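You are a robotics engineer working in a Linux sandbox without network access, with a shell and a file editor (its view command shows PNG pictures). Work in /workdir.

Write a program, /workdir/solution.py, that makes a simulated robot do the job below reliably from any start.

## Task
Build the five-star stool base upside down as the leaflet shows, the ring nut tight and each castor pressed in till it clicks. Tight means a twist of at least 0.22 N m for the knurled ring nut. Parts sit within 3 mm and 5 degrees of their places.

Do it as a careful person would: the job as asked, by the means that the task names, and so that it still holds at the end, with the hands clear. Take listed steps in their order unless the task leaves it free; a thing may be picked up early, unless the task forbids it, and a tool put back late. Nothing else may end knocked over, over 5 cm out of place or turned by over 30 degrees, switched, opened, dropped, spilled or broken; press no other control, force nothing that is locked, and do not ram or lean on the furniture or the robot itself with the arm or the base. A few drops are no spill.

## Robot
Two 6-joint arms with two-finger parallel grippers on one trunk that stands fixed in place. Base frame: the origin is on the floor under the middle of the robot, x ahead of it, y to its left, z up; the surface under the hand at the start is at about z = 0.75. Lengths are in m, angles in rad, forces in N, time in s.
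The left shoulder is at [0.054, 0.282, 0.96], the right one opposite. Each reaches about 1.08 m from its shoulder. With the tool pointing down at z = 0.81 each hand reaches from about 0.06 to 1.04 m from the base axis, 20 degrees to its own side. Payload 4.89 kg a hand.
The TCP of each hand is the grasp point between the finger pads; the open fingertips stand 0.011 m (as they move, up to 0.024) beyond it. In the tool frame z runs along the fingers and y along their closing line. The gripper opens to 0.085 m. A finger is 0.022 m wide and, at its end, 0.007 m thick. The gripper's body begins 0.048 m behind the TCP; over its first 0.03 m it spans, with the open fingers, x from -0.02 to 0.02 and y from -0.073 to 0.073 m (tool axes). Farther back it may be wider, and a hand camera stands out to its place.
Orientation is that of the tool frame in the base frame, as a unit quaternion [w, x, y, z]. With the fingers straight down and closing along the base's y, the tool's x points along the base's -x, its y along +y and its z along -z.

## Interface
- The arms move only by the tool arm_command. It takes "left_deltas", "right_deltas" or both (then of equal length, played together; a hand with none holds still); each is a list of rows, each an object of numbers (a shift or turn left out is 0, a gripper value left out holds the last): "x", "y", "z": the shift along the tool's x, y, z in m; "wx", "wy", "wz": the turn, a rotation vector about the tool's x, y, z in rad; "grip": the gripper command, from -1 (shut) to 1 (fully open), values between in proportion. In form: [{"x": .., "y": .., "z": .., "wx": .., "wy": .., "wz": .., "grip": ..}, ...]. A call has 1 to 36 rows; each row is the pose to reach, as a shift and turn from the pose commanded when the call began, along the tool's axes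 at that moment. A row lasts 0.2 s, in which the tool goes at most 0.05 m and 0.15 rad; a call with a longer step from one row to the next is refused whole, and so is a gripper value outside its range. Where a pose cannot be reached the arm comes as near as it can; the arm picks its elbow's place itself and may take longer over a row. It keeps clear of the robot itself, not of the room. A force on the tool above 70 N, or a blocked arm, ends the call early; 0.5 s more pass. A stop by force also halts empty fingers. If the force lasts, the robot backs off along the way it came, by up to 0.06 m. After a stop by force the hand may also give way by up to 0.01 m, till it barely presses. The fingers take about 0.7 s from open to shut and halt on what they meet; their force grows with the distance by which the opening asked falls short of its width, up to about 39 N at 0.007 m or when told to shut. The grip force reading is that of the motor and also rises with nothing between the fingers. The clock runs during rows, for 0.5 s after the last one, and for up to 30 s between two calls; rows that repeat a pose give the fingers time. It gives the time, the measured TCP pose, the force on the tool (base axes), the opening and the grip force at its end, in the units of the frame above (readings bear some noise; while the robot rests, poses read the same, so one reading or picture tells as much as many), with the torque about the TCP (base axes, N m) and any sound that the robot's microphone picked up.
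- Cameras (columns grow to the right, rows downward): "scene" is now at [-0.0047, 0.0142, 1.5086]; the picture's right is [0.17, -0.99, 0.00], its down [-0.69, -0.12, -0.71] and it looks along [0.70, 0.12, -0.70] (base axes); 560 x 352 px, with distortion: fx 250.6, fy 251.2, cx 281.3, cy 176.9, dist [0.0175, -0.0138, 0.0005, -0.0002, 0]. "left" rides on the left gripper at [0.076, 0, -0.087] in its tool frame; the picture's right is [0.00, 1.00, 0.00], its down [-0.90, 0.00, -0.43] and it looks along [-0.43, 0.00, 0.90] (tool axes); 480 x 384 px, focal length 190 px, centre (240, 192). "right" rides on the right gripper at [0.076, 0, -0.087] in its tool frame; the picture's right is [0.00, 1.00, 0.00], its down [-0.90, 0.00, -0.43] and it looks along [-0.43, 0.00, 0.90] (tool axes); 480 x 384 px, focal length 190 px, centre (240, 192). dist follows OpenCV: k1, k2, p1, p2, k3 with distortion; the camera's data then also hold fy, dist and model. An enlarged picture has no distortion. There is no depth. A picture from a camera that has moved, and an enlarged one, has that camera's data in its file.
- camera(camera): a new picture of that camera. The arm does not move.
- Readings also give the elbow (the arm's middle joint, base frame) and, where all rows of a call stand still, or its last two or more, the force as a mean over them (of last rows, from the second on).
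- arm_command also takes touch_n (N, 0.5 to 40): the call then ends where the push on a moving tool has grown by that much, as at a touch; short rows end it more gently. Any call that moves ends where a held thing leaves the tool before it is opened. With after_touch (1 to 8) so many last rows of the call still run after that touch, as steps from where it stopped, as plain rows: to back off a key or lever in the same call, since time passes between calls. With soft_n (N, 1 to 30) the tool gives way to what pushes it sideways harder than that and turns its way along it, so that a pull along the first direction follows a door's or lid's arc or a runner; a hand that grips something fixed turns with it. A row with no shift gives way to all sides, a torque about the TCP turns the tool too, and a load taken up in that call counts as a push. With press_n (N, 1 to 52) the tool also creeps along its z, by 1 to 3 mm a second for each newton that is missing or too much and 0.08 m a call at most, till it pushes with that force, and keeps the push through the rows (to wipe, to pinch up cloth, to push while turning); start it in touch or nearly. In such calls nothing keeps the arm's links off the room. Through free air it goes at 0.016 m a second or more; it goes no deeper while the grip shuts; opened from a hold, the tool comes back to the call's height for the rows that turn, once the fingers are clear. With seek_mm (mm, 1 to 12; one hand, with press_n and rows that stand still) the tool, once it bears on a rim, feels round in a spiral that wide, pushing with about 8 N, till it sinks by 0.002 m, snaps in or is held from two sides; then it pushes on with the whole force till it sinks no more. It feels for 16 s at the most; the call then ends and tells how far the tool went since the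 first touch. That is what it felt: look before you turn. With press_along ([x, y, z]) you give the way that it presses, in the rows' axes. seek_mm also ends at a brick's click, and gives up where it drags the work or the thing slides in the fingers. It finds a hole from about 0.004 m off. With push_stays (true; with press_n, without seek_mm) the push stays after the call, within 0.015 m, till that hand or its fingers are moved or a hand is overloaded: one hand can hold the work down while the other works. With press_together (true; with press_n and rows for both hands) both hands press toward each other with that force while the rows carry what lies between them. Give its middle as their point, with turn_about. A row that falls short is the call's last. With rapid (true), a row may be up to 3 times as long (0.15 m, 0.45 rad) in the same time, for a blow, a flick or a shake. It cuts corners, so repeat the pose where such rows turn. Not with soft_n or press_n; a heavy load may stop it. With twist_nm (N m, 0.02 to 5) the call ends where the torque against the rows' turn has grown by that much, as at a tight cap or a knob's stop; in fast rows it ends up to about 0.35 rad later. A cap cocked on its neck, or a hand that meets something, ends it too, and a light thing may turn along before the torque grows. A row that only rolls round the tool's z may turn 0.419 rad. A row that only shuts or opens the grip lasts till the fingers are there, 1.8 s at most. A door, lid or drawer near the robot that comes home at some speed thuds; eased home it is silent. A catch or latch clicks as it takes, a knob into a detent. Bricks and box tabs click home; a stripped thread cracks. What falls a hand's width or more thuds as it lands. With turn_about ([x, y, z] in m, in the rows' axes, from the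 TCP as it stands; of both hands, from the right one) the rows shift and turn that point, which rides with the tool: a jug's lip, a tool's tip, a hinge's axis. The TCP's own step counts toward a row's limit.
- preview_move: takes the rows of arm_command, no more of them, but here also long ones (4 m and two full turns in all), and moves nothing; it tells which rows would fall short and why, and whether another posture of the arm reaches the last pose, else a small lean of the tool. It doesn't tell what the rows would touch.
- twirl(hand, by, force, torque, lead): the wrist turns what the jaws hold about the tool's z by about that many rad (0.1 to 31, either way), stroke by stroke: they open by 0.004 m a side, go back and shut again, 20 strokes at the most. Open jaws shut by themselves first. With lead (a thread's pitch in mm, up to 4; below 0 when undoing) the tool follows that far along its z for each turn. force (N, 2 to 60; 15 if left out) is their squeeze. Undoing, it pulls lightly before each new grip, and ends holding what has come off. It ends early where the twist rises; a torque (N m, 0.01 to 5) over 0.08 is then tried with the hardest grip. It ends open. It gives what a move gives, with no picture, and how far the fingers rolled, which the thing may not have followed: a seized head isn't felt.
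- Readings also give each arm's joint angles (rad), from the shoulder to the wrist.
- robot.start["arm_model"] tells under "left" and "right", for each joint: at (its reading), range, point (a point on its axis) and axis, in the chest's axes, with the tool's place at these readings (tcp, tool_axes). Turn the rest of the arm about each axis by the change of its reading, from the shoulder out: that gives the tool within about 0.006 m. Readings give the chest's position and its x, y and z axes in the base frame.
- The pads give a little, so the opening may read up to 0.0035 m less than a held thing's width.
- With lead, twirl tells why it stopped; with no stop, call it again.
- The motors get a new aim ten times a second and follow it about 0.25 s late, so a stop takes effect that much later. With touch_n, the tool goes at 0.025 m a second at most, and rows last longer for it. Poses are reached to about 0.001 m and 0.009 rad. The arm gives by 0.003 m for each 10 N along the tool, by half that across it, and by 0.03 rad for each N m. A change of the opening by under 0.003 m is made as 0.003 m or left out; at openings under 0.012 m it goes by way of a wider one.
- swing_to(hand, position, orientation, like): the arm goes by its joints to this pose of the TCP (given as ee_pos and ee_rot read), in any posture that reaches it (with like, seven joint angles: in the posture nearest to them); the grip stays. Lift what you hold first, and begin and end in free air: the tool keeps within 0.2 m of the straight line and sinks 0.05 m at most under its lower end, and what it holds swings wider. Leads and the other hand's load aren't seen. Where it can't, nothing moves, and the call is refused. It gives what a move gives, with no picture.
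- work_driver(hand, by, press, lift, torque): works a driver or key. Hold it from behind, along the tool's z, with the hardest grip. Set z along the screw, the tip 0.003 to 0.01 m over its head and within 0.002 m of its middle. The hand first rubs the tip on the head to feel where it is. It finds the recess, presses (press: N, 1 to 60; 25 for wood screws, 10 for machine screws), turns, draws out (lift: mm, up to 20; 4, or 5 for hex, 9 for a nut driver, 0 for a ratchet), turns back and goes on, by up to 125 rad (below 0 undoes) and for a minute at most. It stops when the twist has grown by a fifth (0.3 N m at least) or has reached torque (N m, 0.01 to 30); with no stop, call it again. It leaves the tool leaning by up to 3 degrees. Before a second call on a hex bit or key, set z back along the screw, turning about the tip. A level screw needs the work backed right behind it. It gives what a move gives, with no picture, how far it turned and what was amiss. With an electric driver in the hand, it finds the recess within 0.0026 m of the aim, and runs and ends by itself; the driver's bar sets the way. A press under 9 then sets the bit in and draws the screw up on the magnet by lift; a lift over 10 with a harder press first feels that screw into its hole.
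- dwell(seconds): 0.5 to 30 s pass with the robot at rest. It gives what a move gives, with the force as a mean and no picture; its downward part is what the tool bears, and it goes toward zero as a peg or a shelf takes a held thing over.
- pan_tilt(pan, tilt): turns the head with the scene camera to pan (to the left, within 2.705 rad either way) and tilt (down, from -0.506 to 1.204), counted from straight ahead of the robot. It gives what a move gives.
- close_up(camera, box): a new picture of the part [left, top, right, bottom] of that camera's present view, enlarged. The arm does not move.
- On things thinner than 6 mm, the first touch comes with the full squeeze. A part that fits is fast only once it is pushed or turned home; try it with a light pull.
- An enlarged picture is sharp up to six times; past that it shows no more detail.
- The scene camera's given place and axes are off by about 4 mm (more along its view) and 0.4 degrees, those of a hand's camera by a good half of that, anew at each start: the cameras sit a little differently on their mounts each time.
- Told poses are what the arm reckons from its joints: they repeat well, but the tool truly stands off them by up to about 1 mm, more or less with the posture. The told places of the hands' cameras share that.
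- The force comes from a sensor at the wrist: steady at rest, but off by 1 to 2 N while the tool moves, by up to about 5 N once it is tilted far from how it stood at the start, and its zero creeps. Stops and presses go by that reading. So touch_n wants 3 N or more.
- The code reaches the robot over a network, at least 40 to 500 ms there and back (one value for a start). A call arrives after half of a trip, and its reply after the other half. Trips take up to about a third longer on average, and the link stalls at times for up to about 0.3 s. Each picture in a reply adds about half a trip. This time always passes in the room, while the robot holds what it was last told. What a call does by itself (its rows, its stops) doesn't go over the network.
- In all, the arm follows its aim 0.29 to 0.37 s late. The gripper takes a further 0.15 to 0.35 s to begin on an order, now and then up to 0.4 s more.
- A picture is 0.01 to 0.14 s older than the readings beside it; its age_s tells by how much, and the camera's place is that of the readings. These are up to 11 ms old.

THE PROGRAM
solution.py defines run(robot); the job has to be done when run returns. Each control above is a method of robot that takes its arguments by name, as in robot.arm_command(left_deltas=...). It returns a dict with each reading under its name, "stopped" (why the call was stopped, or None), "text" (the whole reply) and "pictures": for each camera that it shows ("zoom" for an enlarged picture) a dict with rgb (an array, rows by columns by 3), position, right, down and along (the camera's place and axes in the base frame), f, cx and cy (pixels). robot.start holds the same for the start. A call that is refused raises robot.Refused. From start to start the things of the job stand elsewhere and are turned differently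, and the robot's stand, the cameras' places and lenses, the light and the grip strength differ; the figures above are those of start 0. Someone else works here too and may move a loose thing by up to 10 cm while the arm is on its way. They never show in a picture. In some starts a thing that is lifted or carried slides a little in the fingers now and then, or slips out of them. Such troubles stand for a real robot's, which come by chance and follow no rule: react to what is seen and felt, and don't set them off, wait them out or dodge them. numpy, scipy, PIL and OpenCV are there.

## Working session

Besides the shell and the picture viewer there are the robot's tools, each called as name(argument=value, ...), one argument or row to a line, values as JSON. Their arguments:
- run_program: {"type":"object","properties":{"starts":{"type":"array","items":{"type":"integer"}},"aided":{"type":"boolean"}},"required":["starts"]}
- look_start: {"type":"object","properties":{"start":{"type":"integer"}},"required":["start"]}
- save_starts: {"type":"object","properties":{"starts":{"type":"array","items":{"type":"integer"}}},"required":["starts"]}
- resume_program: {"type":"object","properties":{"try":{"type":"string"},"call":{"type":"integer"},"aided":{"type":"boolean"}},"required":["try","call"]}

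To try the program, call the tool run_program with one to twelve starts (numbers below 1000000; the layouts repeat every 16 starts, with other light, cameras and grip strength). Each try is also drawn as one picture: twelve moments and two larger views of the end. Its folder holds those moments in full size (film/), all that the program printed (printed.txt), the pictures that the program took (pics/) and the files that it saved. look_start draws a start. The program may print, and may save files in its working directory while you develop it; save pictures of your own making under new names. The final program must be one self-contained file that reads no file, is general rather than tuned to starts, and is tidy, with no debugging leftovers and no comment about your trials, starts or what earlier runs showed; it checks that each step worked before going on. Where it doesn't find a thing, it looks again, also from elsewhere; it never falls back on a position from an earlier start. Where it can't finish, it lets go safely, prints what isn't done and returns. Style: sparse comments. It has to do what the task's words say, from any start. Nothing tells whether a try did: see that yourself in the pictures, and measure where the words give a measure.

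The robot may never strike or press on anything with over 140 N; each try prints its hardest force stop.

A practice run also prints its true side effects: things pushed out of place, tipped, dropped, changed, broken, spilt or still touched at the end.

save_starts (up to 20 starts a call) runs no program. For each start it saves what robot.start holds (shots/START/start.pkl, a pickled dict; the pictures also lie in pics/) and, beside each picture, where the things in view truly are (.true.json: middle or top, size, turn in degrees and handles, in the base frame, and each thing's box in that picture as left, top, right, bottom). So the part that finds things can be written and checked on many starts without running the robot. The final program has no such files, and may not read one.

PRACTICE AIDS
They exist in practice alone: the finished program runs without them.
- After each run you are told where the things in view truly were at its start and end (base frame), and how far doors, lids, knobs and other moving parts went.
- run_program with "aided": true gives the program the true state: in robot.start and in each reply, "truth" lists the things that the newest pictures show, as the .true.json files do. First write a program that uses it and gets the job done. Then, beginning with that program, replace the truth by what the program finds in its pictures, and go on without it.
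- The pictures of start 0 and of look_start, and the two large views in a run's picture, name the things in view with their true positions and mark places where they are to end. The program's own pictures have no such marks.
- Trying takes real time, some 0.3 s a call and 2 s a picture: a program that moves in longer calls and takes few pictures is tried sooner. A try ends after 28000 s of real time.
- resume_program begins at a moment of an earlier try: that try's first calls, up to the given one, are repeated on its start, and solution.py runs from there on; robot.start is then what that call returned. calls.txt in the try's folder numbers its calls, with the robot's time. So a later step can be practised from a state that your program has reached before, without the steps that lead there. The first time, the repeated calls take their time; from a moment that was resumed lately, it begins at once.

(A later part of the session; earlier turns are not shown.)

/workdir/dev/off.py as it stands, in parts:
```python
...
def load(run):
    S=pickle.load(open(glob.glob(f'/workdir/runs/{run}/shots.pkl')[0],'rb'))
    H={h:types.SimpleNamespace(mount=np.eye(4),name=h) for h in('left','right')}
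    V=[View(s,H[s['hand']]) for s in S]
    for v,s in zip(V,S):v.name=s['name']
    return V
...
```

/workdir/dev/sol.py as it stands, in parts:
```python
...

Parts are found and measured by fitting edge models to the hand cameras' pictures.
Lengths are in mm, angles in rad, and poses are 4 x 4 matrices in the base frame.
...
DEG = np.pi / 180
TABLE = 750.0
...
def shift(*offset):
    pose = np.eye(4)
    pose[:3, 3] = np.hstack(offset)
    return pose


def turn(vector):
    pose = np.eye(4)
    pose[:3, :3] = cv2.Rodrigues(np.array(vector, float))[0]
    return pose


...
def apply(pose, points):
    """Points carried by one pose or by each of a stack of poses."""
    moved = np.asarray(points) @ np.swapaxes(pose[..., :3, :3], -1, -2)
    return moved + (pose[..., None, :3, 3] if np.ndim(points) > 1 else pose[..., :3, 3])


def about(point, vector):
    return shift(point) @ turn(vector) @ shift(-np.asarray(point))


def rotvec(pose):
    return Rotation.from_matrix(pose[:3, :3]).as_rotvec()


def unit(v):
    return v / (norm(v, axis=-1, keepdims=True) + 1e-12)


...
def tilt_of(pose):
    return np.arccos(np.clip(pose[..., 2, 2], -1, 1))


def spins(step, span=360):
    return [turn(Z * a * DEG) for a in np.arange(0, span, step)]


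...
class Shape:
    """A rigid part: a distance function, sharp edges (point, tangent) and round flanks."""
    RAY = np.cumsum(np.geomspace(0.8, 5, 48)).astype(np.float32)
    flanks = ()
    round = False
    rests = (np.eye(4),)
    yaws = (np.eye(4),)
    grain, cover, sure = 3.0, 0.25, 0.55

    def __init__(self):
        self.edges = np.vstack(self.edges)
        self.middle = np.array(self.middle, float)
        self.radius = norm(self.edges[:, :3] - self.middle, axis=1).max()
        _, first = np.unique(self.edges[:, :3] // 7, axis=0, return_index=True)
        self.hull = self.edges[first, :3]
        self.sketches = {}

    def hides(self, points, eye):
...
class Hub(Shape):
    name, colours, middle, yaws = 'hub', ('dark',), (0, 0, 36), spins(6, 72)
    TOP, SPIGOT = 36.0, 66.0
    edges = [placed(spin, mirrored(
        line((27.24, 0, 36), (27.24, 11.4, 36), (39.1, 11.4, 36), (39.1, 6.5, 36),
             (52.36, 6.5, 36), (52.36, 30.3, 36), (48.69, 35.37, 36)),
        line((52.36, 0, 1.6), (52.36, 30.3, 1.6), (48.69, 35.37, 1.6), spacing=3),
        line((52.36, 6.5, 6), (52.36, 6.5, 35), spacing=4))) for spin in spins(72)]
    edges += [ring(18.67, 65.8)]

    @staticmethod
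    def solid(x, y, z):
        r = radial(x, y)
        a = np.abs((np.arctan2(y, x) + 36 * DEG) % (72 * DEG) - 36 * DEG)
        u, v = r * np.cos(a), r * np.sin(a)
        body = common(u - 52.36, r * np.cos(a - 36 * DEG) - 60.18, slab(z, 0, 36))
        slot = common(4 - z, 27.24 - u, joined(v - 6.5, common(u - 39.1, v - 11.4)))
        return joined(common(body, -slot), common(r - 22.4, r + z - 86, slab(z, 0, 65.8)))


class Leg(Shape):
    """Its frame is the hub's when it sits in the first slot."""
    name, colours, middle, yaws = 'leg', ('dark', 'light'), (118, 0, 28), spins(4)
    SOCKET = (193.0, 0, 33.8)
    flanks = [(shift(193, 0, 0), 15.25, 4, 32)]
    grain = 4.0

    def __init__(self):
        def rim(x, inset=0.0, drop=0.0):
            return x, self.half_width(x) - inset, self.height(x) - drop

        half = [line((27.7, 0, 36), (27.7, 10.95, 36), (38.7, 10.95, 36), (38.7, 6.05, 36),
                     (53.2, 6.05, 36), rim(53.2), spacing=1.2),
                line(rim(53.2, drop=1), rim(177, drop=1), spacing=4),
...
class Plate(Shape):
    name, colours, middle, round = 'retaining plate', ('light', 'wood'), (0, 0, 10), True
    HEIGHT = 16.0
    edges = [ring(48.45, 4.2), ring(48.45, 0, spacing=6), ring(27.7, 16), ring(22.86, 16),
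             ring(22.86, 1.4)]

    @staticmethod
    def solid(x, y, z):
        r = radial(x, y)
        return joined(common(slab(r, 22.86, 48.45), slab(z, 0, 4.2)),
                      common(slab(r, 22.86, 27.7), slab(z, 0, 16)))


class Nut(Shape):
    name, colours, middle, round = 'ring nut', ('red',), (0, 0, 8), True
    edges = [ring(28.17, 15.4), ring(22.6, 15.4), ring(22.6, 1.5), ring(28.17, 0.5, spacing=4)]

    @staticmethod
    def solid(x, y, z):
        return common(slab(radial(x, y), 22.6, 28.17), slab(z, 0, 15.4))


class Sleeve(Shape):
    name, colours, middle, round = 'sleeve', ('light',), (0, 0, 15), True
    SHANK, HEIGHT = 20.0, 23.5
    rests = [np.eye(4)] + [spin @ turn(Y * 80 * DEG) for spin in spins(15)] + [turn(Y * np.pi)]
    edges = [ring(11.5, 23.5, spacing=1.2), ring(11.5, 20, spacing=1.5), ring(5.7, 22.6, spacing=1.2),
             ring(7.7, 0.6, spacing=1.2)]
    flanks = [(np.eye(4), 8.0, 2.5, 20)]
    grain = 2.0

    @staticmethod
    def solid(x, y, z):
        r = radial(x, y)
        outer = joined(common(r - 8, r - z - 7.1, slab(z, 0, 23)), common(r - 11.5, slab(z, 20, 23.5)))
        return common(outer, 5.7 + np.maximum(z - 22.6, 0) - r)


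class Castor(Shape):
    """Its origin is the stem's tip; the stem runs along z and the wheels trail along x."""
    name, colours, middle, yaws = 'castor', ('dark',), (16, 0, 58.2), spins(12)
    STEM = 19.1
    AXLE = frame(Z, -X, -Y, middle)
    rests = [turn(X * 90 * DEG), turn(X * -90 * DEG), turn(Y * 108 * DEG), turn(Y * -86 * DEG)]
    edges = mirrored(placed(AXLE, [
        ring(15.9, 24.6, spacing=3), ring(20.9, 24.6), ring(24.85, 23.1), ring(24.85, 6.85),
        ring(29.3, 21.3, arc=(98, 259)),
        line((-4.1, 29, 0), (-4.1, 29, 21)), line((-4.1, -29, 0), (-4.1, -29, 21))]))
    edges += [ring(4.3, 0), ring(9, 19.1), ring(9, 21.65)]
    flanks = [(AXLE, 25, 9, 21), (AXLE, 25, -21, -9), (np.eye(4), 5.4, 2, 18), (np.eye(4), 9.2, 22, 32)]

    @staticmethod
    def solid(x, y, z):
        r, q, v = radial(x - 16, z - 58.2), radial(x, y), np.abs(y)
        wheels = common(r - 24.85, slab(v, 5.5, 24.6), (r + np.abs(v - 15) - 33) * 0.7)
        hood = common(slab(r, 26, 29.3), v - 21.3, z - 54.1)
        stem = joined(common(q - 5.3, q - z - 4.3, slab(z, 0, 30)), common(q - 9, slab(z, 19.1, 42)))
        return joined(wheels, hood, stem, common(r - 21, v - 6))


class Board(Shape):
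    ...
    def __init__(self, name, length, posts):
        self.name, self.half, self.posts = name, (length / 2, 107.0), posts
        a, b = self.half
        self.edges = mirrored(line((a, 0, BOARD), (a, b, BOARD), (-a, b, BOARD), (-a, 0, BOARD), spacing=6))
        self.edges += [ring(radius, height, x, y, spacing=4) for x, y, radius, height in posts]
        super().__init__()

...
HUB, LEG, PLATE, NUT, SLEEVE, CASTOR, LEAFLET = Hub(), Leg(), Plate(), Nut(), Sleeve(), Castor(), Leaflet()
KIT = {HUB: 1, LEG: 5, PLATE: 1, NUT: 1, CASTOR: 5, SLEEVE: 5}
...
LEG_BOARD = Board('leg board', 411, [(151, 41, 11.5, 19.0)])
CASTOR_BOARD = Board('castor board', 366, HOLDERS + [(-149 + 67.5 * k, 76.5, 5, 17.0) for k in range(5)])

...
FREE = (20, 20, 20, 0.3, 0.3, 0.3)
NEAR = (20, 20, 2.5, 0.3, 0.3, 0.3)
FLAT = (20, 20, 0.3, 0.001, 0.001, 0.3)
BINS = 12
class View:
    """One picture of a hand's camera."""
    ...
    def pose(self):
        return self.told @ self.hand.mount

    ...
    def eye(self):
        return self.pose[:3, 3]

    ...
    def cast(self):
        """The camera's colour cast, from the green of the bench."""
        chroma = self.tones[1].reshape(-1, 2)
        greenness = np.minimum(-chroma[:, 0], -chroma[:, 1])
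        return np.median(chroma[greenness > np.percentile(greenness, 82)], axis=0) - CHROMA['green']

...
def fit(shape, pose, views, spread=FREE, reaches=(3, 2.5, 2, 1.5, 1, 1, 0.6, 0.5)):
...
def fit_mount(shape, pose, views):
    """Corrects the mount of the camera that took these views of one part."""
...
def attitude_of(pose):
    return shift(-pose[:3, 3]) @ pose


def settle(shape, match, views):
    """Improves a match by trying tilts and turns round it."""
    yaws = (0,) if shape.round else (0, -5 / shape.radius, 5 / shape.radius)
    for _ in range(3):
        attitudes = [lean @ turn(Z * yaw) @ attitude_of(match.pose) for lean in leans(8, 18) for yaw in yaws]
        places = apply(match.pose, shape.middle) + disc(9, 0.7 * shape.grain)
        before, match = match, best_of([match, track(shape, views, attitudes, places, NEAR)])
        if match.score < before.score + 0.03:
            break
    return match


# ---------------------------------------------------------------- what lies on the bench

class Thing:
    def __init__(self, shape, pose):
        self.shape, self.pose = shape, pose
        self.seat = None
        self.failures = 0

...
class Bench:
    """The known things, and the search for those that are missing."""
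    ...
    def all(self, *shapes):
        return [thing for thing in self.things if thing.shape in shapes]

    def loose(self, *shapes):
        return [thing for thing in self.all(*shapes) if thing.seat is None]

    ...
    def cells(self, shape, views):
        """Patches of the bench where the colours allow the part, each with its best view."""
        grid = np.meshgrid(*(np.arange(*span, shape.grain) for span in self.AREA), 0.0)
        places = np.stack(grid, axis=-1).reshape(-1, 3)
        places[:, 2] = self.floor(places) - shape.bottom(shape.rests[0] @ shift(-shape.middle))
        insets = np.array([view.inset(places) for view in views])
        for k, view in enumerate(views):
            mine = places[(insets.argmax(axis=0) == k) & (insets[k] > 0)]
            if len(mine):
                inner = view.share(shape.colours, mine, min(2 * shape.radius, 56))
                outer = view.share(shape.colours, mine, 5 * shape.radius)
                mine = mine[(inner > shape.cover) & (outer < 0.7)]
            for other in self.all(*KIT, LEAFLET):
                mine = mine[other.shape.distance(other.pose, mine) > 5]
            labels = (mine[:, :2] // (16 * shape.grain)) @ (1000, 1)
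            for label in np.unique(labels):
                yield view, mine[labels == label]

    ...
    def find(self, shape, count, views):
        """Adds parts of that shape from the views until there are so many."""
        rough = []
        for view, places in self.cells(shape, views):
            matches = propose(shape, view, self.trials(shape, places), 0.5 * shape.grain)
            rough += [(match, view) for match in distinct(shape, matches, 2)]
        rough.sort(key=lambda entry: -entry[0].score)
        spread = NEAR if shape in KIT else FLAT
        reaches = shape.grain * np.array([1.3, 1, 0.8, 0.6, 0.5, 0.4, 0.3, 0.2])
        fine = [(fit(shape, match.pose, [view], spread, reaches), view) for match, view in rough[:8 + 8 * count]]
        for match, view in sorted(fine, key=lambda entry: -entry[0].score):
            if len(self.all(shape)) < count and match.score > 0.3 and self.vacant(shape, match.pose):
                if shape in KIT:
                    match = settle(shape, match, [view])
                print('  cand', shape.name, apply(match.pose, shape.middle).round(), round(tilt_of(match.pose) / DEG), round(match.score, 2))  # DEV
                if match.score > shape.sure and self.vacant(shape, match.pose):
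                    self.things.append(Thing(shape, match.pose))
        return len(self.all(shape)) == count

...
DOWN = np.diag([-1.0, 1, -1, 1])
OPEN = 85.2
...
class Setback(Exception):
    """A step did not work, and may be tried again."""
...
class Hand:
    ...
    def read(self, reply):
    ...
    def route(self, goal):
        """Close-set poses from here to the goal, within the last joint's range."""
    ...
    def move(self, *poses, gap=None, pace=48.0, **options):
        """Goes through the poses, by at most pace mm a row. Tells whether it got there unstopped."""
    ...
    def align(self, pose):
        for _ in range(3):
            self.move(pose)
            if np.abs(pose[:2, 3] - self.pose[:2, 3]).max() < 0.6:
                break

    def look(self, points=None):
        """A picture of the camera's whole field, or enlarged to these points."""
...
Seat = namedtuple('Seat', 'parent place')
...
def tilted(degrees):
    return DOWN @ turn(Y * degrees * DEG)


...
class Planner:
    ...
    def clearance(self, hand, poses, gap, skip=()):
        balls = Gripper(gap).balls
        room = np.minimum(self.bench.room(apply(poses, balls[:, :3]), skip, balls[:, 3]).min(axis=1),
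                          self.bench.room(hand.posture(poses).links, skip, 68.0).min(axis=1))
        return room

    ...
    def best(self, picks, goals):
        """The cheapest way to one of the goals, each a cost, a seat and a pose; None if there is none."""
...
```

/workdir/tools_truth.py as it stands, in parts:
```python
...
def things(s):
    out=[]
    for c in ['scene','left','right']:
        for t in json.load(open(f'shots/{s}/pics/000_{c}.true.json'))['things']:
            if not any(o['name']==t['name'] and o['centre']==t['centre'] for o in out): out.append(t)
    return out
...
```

```bash
cd /workdir; python3 - <<'E'
import re
p='src/20_shapes.py';s=open(p).read()
s=s.replace("(length / 2, 107.0)","(length / 2, 108.0)").replace("'castor board', 366","'castor board', 369")
s=s.replace("    grain, cover, sure = 3.0, 0.25, 0.55\n","    grain, cover, sure = 3.0, 0.25, 0.55\n    stroke = 0.0\n")
s=s.replace("""    flanks = [(shift(193, 0, 0), 15.25, 4, 32)]
    grain = 4.0""","""    flanks = [(shift(193, 0, 0), 15.25, 4, 32)]
    grain, stroke = 4.0, 36.0""")
s=s.replace("    HEIGHT = 16.0\n","    stroke = 30.0\n")
s=s.replace("'ring nut', ('red',), (0, 0, 8), True\n","'ring nut', ('red',), (0, 0, 8), True\n    stroke = 14.0\n")
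s=s.replace("    SHANK, HEIGHT = 20.0, 23.5\n","").replace("    grain = 2.0\n","    grain, stroke = 2.0, 20.0\n")
s=s.replace("    STEM = 19.1\n","    stroke = 19.1\n")
s=s.replace("    TOP, SPIGOT = 36.0, 66.0\n","").replace("    SOCKET = (193.0, 0, 33.8)\n","")
open(p,'w').write(s+'\n')
p='src/30_vision.py';s=open(p).read()
s=s.replace('''        if match.score < before.score + 0.03:
            break
    return match
''','''        if match.score < before.score + 0.03:
            break
    return match


def flattened(shape, match, views):
    """The match in the nearest attitude of rest, where the pictures bear that out as well."""
    up = max((match.pose[:3, :3] @ rest[2, :3] for rest in shape.rests[:1 if shape.round else 2]), key=lambda v: v[2])
    righted = about(apply(match.pose, shape.middle), unit(np.cross(up, Z)) * np.arccos(min(up[2], 1))) @ match.pose
    flat = fit(shape, righted, views, LEVEL)
    return flat if flat.score > match.score - 0.03 else match
''').replace("FLAT = (20, 20, 0.3, 0.001, 0.001, 0.3)","LEVEL = (20, 20, 2.5, 0.0002, 0.0002, 0.3)\nFLAT = (20, 20, 0.3, 0.0002, 0.0002, 0.3)")
open(p,'w').write(s)
p='src/40_bench.py';s=open(p).read()
s=s.replace("match = settle(shape, match, [view])","match = flattened(shape, settle(shape, match, [view]), [view])")
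s=s.replace("(insets[k] > 0)]","(insets[k] > 12)]")
s=s.replace("print('  cand'","log('  cand'")
open(p,'w').write(s+'\n')
E
cat > src/70_job.py <<'E'
# ---------------------------------------------------------------- the job

def corners(point, radius):
    return point + radius * np.vstack([np.eye(3), -np.eye(3)])


def lifted(pose, height):
    """The tool drawn off upward, in the plane of its pads."""
    return shift(unit(Z - pose[2, 1] * pose[:3, 1]) * height) @ pose


def bend(a, b):
    """The shortest turn from one direction to another."""
    return unit(np.cross(a, b)) * np.arccos(np.clip(a @ b, -1, 1))


class Job:
    def __init__(self, robot):
        self.robot = robot
        self.hands = self.left, self.right = Hand(robot, 'left', 1), Hand(robot, 'right', -1)
        self.bench = Bench()
        self.planner = Planner(self.bench)
        self.active = None

    def travel(self, hand, goal, gap=None):
        """Goes to the goal, as low as what lies on the way allows."""
        path = hand.route(goal)
        for height in np.arange(path[:, 2, 3].min(), 1100, 8):
            path[:, 2, 3] = np.maximum(path[:, 2, 3], height)
            room = self.planner.clearance(hand, path, max(gap or 0, hand.gap), [hand.load]).min()
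            if hand.load:
                room = min(room, self.bench.room(apply(path @ hand.hold, hand.load.shape.hull), [hand.load]).min())
            if room > 16:
                break
        if not hand.move(path[0], *path[::3], path[-1], goal, gap=gap):
            raise Setback(hand.reply['stopped'])

    def use(self, hand):
        if self.active is not hand:
            other = self.right if hand is self.left else self.left
            self.travel(other, shift(430, 50 + 670 * other.side, 1100) @ DOWN)
            self.active = hand

    def survey(self):
        wide, tiles = [], []
        for hand, y in (self.left, 470), (self.right, -150):
            attitude = DOWN @ turn(Y * -0.17)
            self.travel(hand, shift(600, y, 1280) @ attitude @ shift(-hand.camera[:3, 3]), OPEN)
            wide.append(hand.look())
            hand.cast = wide[-1].cast()
            tiles += [hand.look(np.array([(x, y + side + half, TABLE + 20) for half in (-215, 215)]))
                      for x in (640, 920) for side in (-160, 160)]
        for shape in LEG_BOARD, CASTOR_BOARD, LEAFLET:
            self.bench.find(shape, 1, wide)
        for shape, count in KIT.items():
            self.bench.find(shape, count, tiles)

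    def measure(self, thing, view, spread=FREE):
        view.screens[1:] = [(other.shape, other.pose) for other in self.bench.all(*KIT) if other is not thing]
        match = fit(thing.shape, thing.pose, [view], spread)
        if match.score < 0.7:
            match = settle(thing.shape, match, [view])
        note(thing, view, match)  # DEV
        if match.score > 0.5:
            thing.pose = match.pose
        return match.score > 0.5

    def calibrate(self, hand, thing):
        views = []
        for yaw, tilt in (0, 20), (100, 10), (-100, 10), (0, -15):
            attitude = turn(Z * yaw * DEG) @ tilted(tilt)
            self.travel(hand, shift(thing.middle) @ attitude @ shift(-15, 0, -125))
            views.append(hand.look(corners(thing.middle, thing.shape.radius + 8)))
        match = fit_mount(thing.shape, fit(thing.shape, thing.pose, views[:1]).pose, views)
        log('mount', hand.name, hand.mount[:3, 3], rotvec(hand.mount) / DEG, match.score, match.pose[:3, 3])  # DEV
        thing.pose, hand.calibrated = match.pose, True

    def pick(self, plan):
        hand, thing, grip = plan.hand, plan.thing, plan.grip
        self.use(hand)
        self.travel(hand, lifted(thing.pose @ grip.pose, 50), plan.opening)
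        if not self.measure(thing, hand.look(corners(thing.middle, thing.shape.radius + 12))):
            raise Setback('not there')
        tool = thing.pose @ grip.pose
        hand.move(lifted(tool, 40))
        if not hand.move(tool, touch_n=8):
            raise Setback('touched')
        hand.grip(0)
        log('  grip', hand.gap, grip.width, hand.force, hand.reply[hand.name + '_grasp_force'])  # DEV
        hand.load, hand.hold = thing, inv(grip.pose)
        hand.move(shift(Z * 25) @ hand.pose, pace=15)
        log('  lifted', hand.gap, hand.force)  # DEV

    def offer(self, plan):
        hand, thing, seat = plan.hand, plan.thing, plan.seat
        over = shift(Z * (thing.shape.stroke + 5))
        self.travel(hand, plan.goal @ over @ shift(Z * 5) @ inv(hand.hold))
        for _ in range(2):
            view = hand.look(np.vstack([corners(thing.middle, thing.shape.radius + 6), corners(plan.goal[:3, 3], 65 if seat.parent.shape is HUB else 30)]))
            self.measure(thing, view)
            self.measure(seat.parent, view, LEVEL)
            hand.hold = inv(hand.pose) @ thing.pose
            goal = seat.parent.pose @ seat.place
            if thing.shape is not LEG:
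                goal = shift(goal[:3, 3]) @ turn(bend(thing.pose[:3, 2], goal[:3, 2])) @ attitude_of(thing.pose)
            log('  off', apply(inv(goal), thing.pose[:3, 3]), rotvec(inv(goal) @ thing.pose) / DEG)  # DEV
            hand.align(goal @ over @ inv(hand.hold))
        return goal

    def release(self, hand, opening):
        hand.load = None
        hand.grip(opening)
        hand.move(lifted(hand.pose, 40), pace=25)

    def plan(self, things, goals, final=True):
        picks = [pick._replace(cost=pick.cost + (hand is not self.active))
                 for hand in self.hands for thing in things for pick in self.planner.picks(hand, thing, final)]
        return self.planner.best(picks, goals)


E
cat > dev/hooks.py <<'E'

# DEV HOOKS
import pickle, time, base64
np.set_printoptions(precision=2, suppress=True, linewidth=200)
RECORDS, CALLS, LOG = [], [0], open('log.txt', 'w')
SHAPES = {s.name: s for s in (*KIT, LEAFLET, LEG_BOARD, CASTOR_BOARD)}
CLOCK = [0]
def log(*a):
    print(f'[{CALLS[0]} t{CLOCK[0]:.0f} c{time.process_time():.0f}]', *[round(float(x), 2) if isinstance(x, (float, np.floating)) else x for x in a], file=LOG, flush=True)
def note(thing, view, match):
    if match.pose is None: return log('  see', thing.shape.name, 'nothing')
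    d = apply(match.pose, thing.shape.middle) - thing.middle
    log('  see#%d' % len(RECORDS), thing.shape.name, round(match.score, 2), 'moved', d, rotvec(match.pose @ inv(thing.pose)) / DEG, 'at', match.pose[:3, 3], 'tilt', tilt_of(match.pose) / DEG)
    RECORDS.append(dict(call=view.call, shape=thing.shape.name, before=thing.pose, pose=match.pose, score=match.score, mount=view.hand.mount, cast=view.hand.cast,
                        pic=view.meta, screens=[(getattr(s, 'name', None) or 2 * s.side, p) for s, p in view.screens]))
    pickle.dump(RECORDS, open('records.pkl', 'wb'))
_vi = View.__init__
def _view_init(self, picture, hand):
    _vi(self, picture, hand); self.call = CALLS[0]; self.meta = {k: v for k, v in picture.items() if k != 'rgb'}
View.__init__ = _view_init
class Spy:
    def __init__(s, r): s._r = r; s.start = r.start; s.Refused = r.Refused
    def __getattr__(s, n):
        def f(**k):
            CALLS[0] += 1
            out = getattr(s._r, n)(**k)
            CLOCK[0] = out.get('clock', CLOCK[0])
            if out.get('stopped'): log('   STOP', n, out['stopped'][:300])
            extra = {k: v for k, v in out.items() if k not in s._r.start and k not in ('stopped', 'text', 'pictures', 'truth')}
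            if extra: log('   EXTRA', n, str(extra)[:400])
            return out
        return f
def checkpoint(job, name=''):
    T = job.bench.things
    state = dict(things=[(t.shape.name, t.pose, t.seat and (t.seat.parent and T.index(t.seat.parent), t.seat.place), {k: v for k, v in vars(t).items() if k not in ('shape', 'pose', 'seat')}) for t in T],
                 hands=[(h.mount, h.cast, h.calibrated, h.camera, {k: v for k, v in h.lens.items() if k != 'rgb'}) for h in job.hands], active=job.active and job.active.name, call=CALLS[0])
    pickle.dump(state, open('cp%d.pkl' % CALLS[0], 'wb')); log('CHECKPOINT', CALLS[0], name)
def restore(robot, blob):
    state = pickle.loads(base64.b64decode(blob)); CALLS[0] = state['call']
    robot.start = dict(robot.start, pictures={n: dict(h[4], rgb=np.zeros((384, 480, 3))) for n, h in zip(('left', 'right'), state['hands'])})
    job = Job(robot); T = job.bench.things
    for n, p, s, extra in state['things']: T.append(Thing(SHAPES[n], p)); vars(T[-1]).update(extra)
    for t, (n, p, s, _) in zip(T, state['things']): t.seat = s and Seat(None if s[0] is None else T[s[0]], s[1])
    for h, s in zip(job.hands, state['hands']):
        h.mount, h.cast, h.calibrated, h.camera = s[:4]
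        if h.name == state['active']: job.active = h
    return job
E
cat > build.py <<'E'
"""build.py [dev SCRIPT [checkpoint.pkl]]  -> solution.py"""
import sys,glob,base64
src=''.join(open(f).read() for f in sorted(glob.glob('/workdir/src/[0-8]*.py')))
if len(sys.argv)>1:
    src+=open('/workdir/dev/hooks.py').read()
    src+='STATE = %r\n'%(base64.b64encode(open(sys.argv[3],'rb').read()) if len(sys.argv)>3 else None)
    src+=open('/workdir/dev/'+sys.argv[2]).read()
else:
    src=''.join(l for l in src.splitlines(True) if not l.rstrip().endswith('# DEV')).rstrip()+'\n'
open('/workdir/solution.py','w').write(src)
compile(src,'solution.py','exec')
E
cat > dev/p1.py <<'E'
def run(robot):
    robot = Spy(robot); job = Job(robot); b = job.bench; L = job.left
    job.survey(); checkpoint(job)
    job.use(L); hub, = b.all(HUB)
    job.calibrate(L, hub); checkpoint(job)
    y = np.mean([t.pose[1, 3] for t in b.all(LEG_BOARD, CASTOR_BOARD)])
    site = shift(715, y, TABLE)
    plan = job.plan([hub], [(0, None, site @ s) for s in spins(72)])
    job.pick(plan); job.travel(L, shift(Z * 8) @ plan.goal @ inv(L.hold))
    L.move(shift(Z * -3) @ plan.goal @ inv(L.hold), touch_n=4); log('hub', hub.pose[:3, 3], L.force)
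    job.release(L, plan.opening); hub.pose = site; hub.seat = Seat(None, site); checkpoint(job)
    for s in spins(72):
        seat = Seat(hub, s)
        plan = job.plan(b.loose(LEG), [(0, seat, hub.pose @ s)])
        job.pick(plan); goal = job.offer(plan)
        L.move(shift(Z * -3) @ goal @ inv(L.hold), touch_n=8); log('leg', apply(inv(goal), plan.thing.pose[:3, 3]), L.force, L.reply['left_wrist_torque'])
        if plan.thing.pose[2, 3] > goal[2, 3] + 5:
            L.look(); return
        job.release(L, plan.opening); plan.thing.seat = seat; checkpoint(job)
    print(L.reply['text'])
E
python3 build.py dev p1.py; cd dev; cat > t5.py <<'E'
from off import *
import os
r='004_start13'
V=load(r)
W=[v for v in V if v.name=='wide'];T=[v for v in V if v.name=='tile']
print(W[0].pose)
for v in W:v.hand.cast=v.cast()
st=pickle.load(open('/workdir/shots/13/start.pkl','rb'))
job=Job(types.SimpleNamespace(start=st));b=job.bench
print(DOWN @ turn(Y * -0.17)@job.left.camera)
for sh,n,vs in [(LEG_BOARD,1,W),(CASTOR_BOARD,1,W),(LEAFLET,1,W)]+[(s,n,T) for s,n in KIT.items()]:
    b.find(sh,n,vs)
site=shift(715,230,750)
for t in b.all(*KIT):
    t0=time.time()
    goals=[(0,None,site@s@(shift(193,0,30) if t.shape in(SLEEVE,CASTOR) else np.eye(4))@y) for s in spins(72) for y in (spins(15) if t.shape not in (LEG,HUB) else [np.eye(4)])]
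    p=job.plan([t],goals,False)
    print(t.shape.name,t.middle,round(tilt_of(t.pose)/DEG),p and (round(p.cost,2),p.hand.name,round(180-tilt_of(t.pose@p.grip.pose)/DEG),round(180-tilt_of(p.goal@p.grip.pose)/DEG),p.opening),round(time.time()-t0,2))
    if t.shape in (HUB,):b.things.remove(t)
E
sed -i 's/^open(.\/workdir\/dev\/sol.py.,.w.).write(src)/open("\/workdir\/dev\/sol.py","w").write(src+"\\nlog=print\\ndef note(*a):pass\\ndef checkpoint(*a):pass\\n")/' off.py; python3 t5.py
```

```text
[[   0.      0.82    0.57  600.8 ]
 [   1.     -0.     -0.    469.6 ]
 [  -0.      0.57   -0.82 1279.9 ]
 [   0.      0.      0.      1.  ]]
[[ -0.     0.82   0.58 -88.7 ]
 [  1.    -0.     0.    -1.3 ]
 [  0.     0.58  -0.82  72.23]
 [  0.     0.     0.     1.  ]]
  cand leg board [788. 561. 750.] 0 0.91
  cand castor board [ 762. -113.  750.] 0 0.64
  cand leaflet [1077.  136.  767.] 0 0.9
  cand hub [727. 262. 785.] 0 0.92
  cand leg [626. 559. 789.] 2 0.89
  cand leg [791. 559. 788.] 0 0.85
  cand leg [847. 560. 787.] 0 0.83
  cand leg [681. 559. 789.] 0 0.81
  cand leg [736. 559. 789.] 0 0.81
  cand retaining plate [938. 605. 767.] 0 0.93
  cand ring nut [968. 488. 766.] 0 0.91
  cand castor [ 806. -134.  784.] 90 0.83
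  cand castor [ 675. -253.  775.] 90 0.76
  cand castor [ 934. -169.  782.] 90 0.72
  cand castor [ 674. -152.  785.] 108 0.7
  cand castor [ 562. -179.  775.] 75 0.74
  cand sleeve [613. -71. 775.] 0 0.98
  cand sleeve [790. -42. 774.] 30 0.97
  cand sleeve [944.  15. 765.] 1 0.88
  cand sleeve [547. -91. 761.] 79 0.79
  cand sleeve [663.  17. 761.] 80 0.75
hub [726.95 262.32 785.28] 0 (np.float64(1.2), 'left', 0, 0, np.float64(62.8)) 0.03
leg [625.62 558.54 789.32] 2 (np.float64(1.95), 'left', 2, 0, np.float64(42.94632)) 0.01
leg [791.5  559.44 787.84] 0 (np.float64(1.86), 'left', 0, 0, np.float64(42.94632)) 0.01
leg [847.17 559.74 787.21] 0 (np.float64(1.85), 'left', 0, 0, np.float64(42.94632)) 0.02
leg [680.7  558.79 789.2 ] 0 (np.float64(1.88), 'left', 0, 0, np.float64(42.94632)) 0.02
leg [736.   559.08 788.56] 0 (np.float64(1.86), 'left', 0, 0, np.float64(42.94632)) 0.02
retaining plate [938.08 605.44 767.31] 0 (np.float64(2.26), 'left', 0, 0, np.float64(73.4)) 0.1
ring nut [967.77 488.19 765.75] 0 (np.float64(3.28), 'left', 0, 0, np.float64(74.5)) 0.21
castor [ 805.53 -134.01  784.38] 90 (np.float64(4.24), 'left', 42, 48, np.float64(76.02970882825602)) 0.2
castor [ 675.33 -252.74  774.73] 90 (np.float64(4.65), 'right', 42, 51, np.float64(73.17036447076656)) 0.22
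castor [ 933.96 -168.93  782.04] 90 (np.float64(4.14), 'right', 42, 48, np.float64(76.02970882825602)) 0.08
castor [ 673.78 -152.46  785.42] 108 None 0.04
castor [ 561.79 -179.28  774.52] 75 (np.float64(4.32), 'right', 34, 42, np.float64(73.17036447076656)) 0.19
sleeve [613.43 -71.07 775.2 ] 0 (np.float64(1.24), 'left', 0, 0, np.float64(41.0)) 0.12
sleeve [789.57 -42.43 773.62] 30 (np.float64(1.83), 'right', 0, 30, np.float64(41.0)) 0.05
sleeve [944.    14.92 765.2 ] 1 (np.float64(2.3), 'left', 20, 20, np.float64(41.0)) 0.05
sleeve [547.19 -91.38 760.76] 79 (np.float64(4.33), 'right', 29, 50, np.float64(41.0)) 0.03
sleeve [662.61  17.15 760.63] 80 (np.float64(4.21), 'right', 30, 50, np.float64(41.0)) 0.02
```

run_program(
  starts=[0],
)

```text
start 0: the program ran to its end; ended at 219 s after 105 calls; force stops 0; side effects: kd leg2 is still touched; picture: runs/007_start0/film.png
truly, at the start (base frame, m): slotted hub middle [0.823, 0.167, 0.783], turned -49.0 degrees; aluminium leg middle [0.607, 0.524, 0.777], turned -90.0 degrees; nylon sleeve middle [0.579, -0.253, 0.771], turned -141.0 degrees; aluminium leg middle [0.663, 0.524, 0.777], turned -90.0 degrees; nylon sleeve middle [0.763, -0.091, 0.771], turned -55.0 degrees; aluminium leg middle [0.719, 0.524, 0.777], turned -90.0 degrees; nylon sleeve middle [0.715, -0.09, 0.771], turned -56.0 degrees; aluminium leg middle [0.775, 0.524, 0.777], turned -90.0 degrees; nylon sleeve middle [0.796, -0.011, 0.762], turned 110.0 degrees; aluminium leg middle [0.831, 0.524, 0.777], turned -90.0 degrees; nylon sleeve middle [0.897, -0.112, 0.771], turned -69.0 degrees; retaining plate middle [0.922, 0.57, 0.767], turned -90.0 degrees; push-in castor middle [0.591, -0.164, 0.785], turned 168.0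 degrees; push-in castor middle [0.668, -0.158, 0.803], turned -91.0 degrees; push-in castor middle [0.819, -0.256, 0.783], turned -62.0 degrees; push-in castor middle [1.004, -0.111, 0.774], turned 104.0 degrees
truly, at the end (base frame, m): slotted hub middle [0.719, 0.186, 0.783], turned -53.0 degrees; aluminium leg middle [0.621, 0.111, 0.768], turned -143.0 degrees; nylon sleeve middle [0.579, -0.253, 0.771], turned -141.0 degrees; aluminium leg middle [0.756, 0.071, 0.786], turned -71.0 degrees; nylon sleeve middle [0.763, -0.091, 0.771], turned -55.0 degrees; aluminium leg middle [0.618, 0.251, 0.768], turned 145.0 degrees; nylon sleeve middle [0.715, -0.09, 0.771], turned -56.0 degrees; aluminium leg middle [0.751, 0.297, 0.768], turned 73.0 degrees; nylon sleeve middle [0.797, -0.011, 0.762], turned 110.0 degrees; aluminium leg middle [0.836, 0.184, 0.768], turned 0.0 degrees; nylon sleeve middle [0.897, -0.112, 0.771], turned -69.0 degrees; push-in castor middle [0.591, -0.164, 0.785], turned 168.0 degrees; push-in castor middle [0.668, -0.158, 0.803], turned -91.0 degrees; push-in castor middle [0.819, -0.256, 0.783], turned -62.0 degrees; push-in castor middle [1.004, -0.111, 0.774], turned 104.0 degrees; push-in castor middle [0.877, -0.234, 0.803], turned -91.0 degrees
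```

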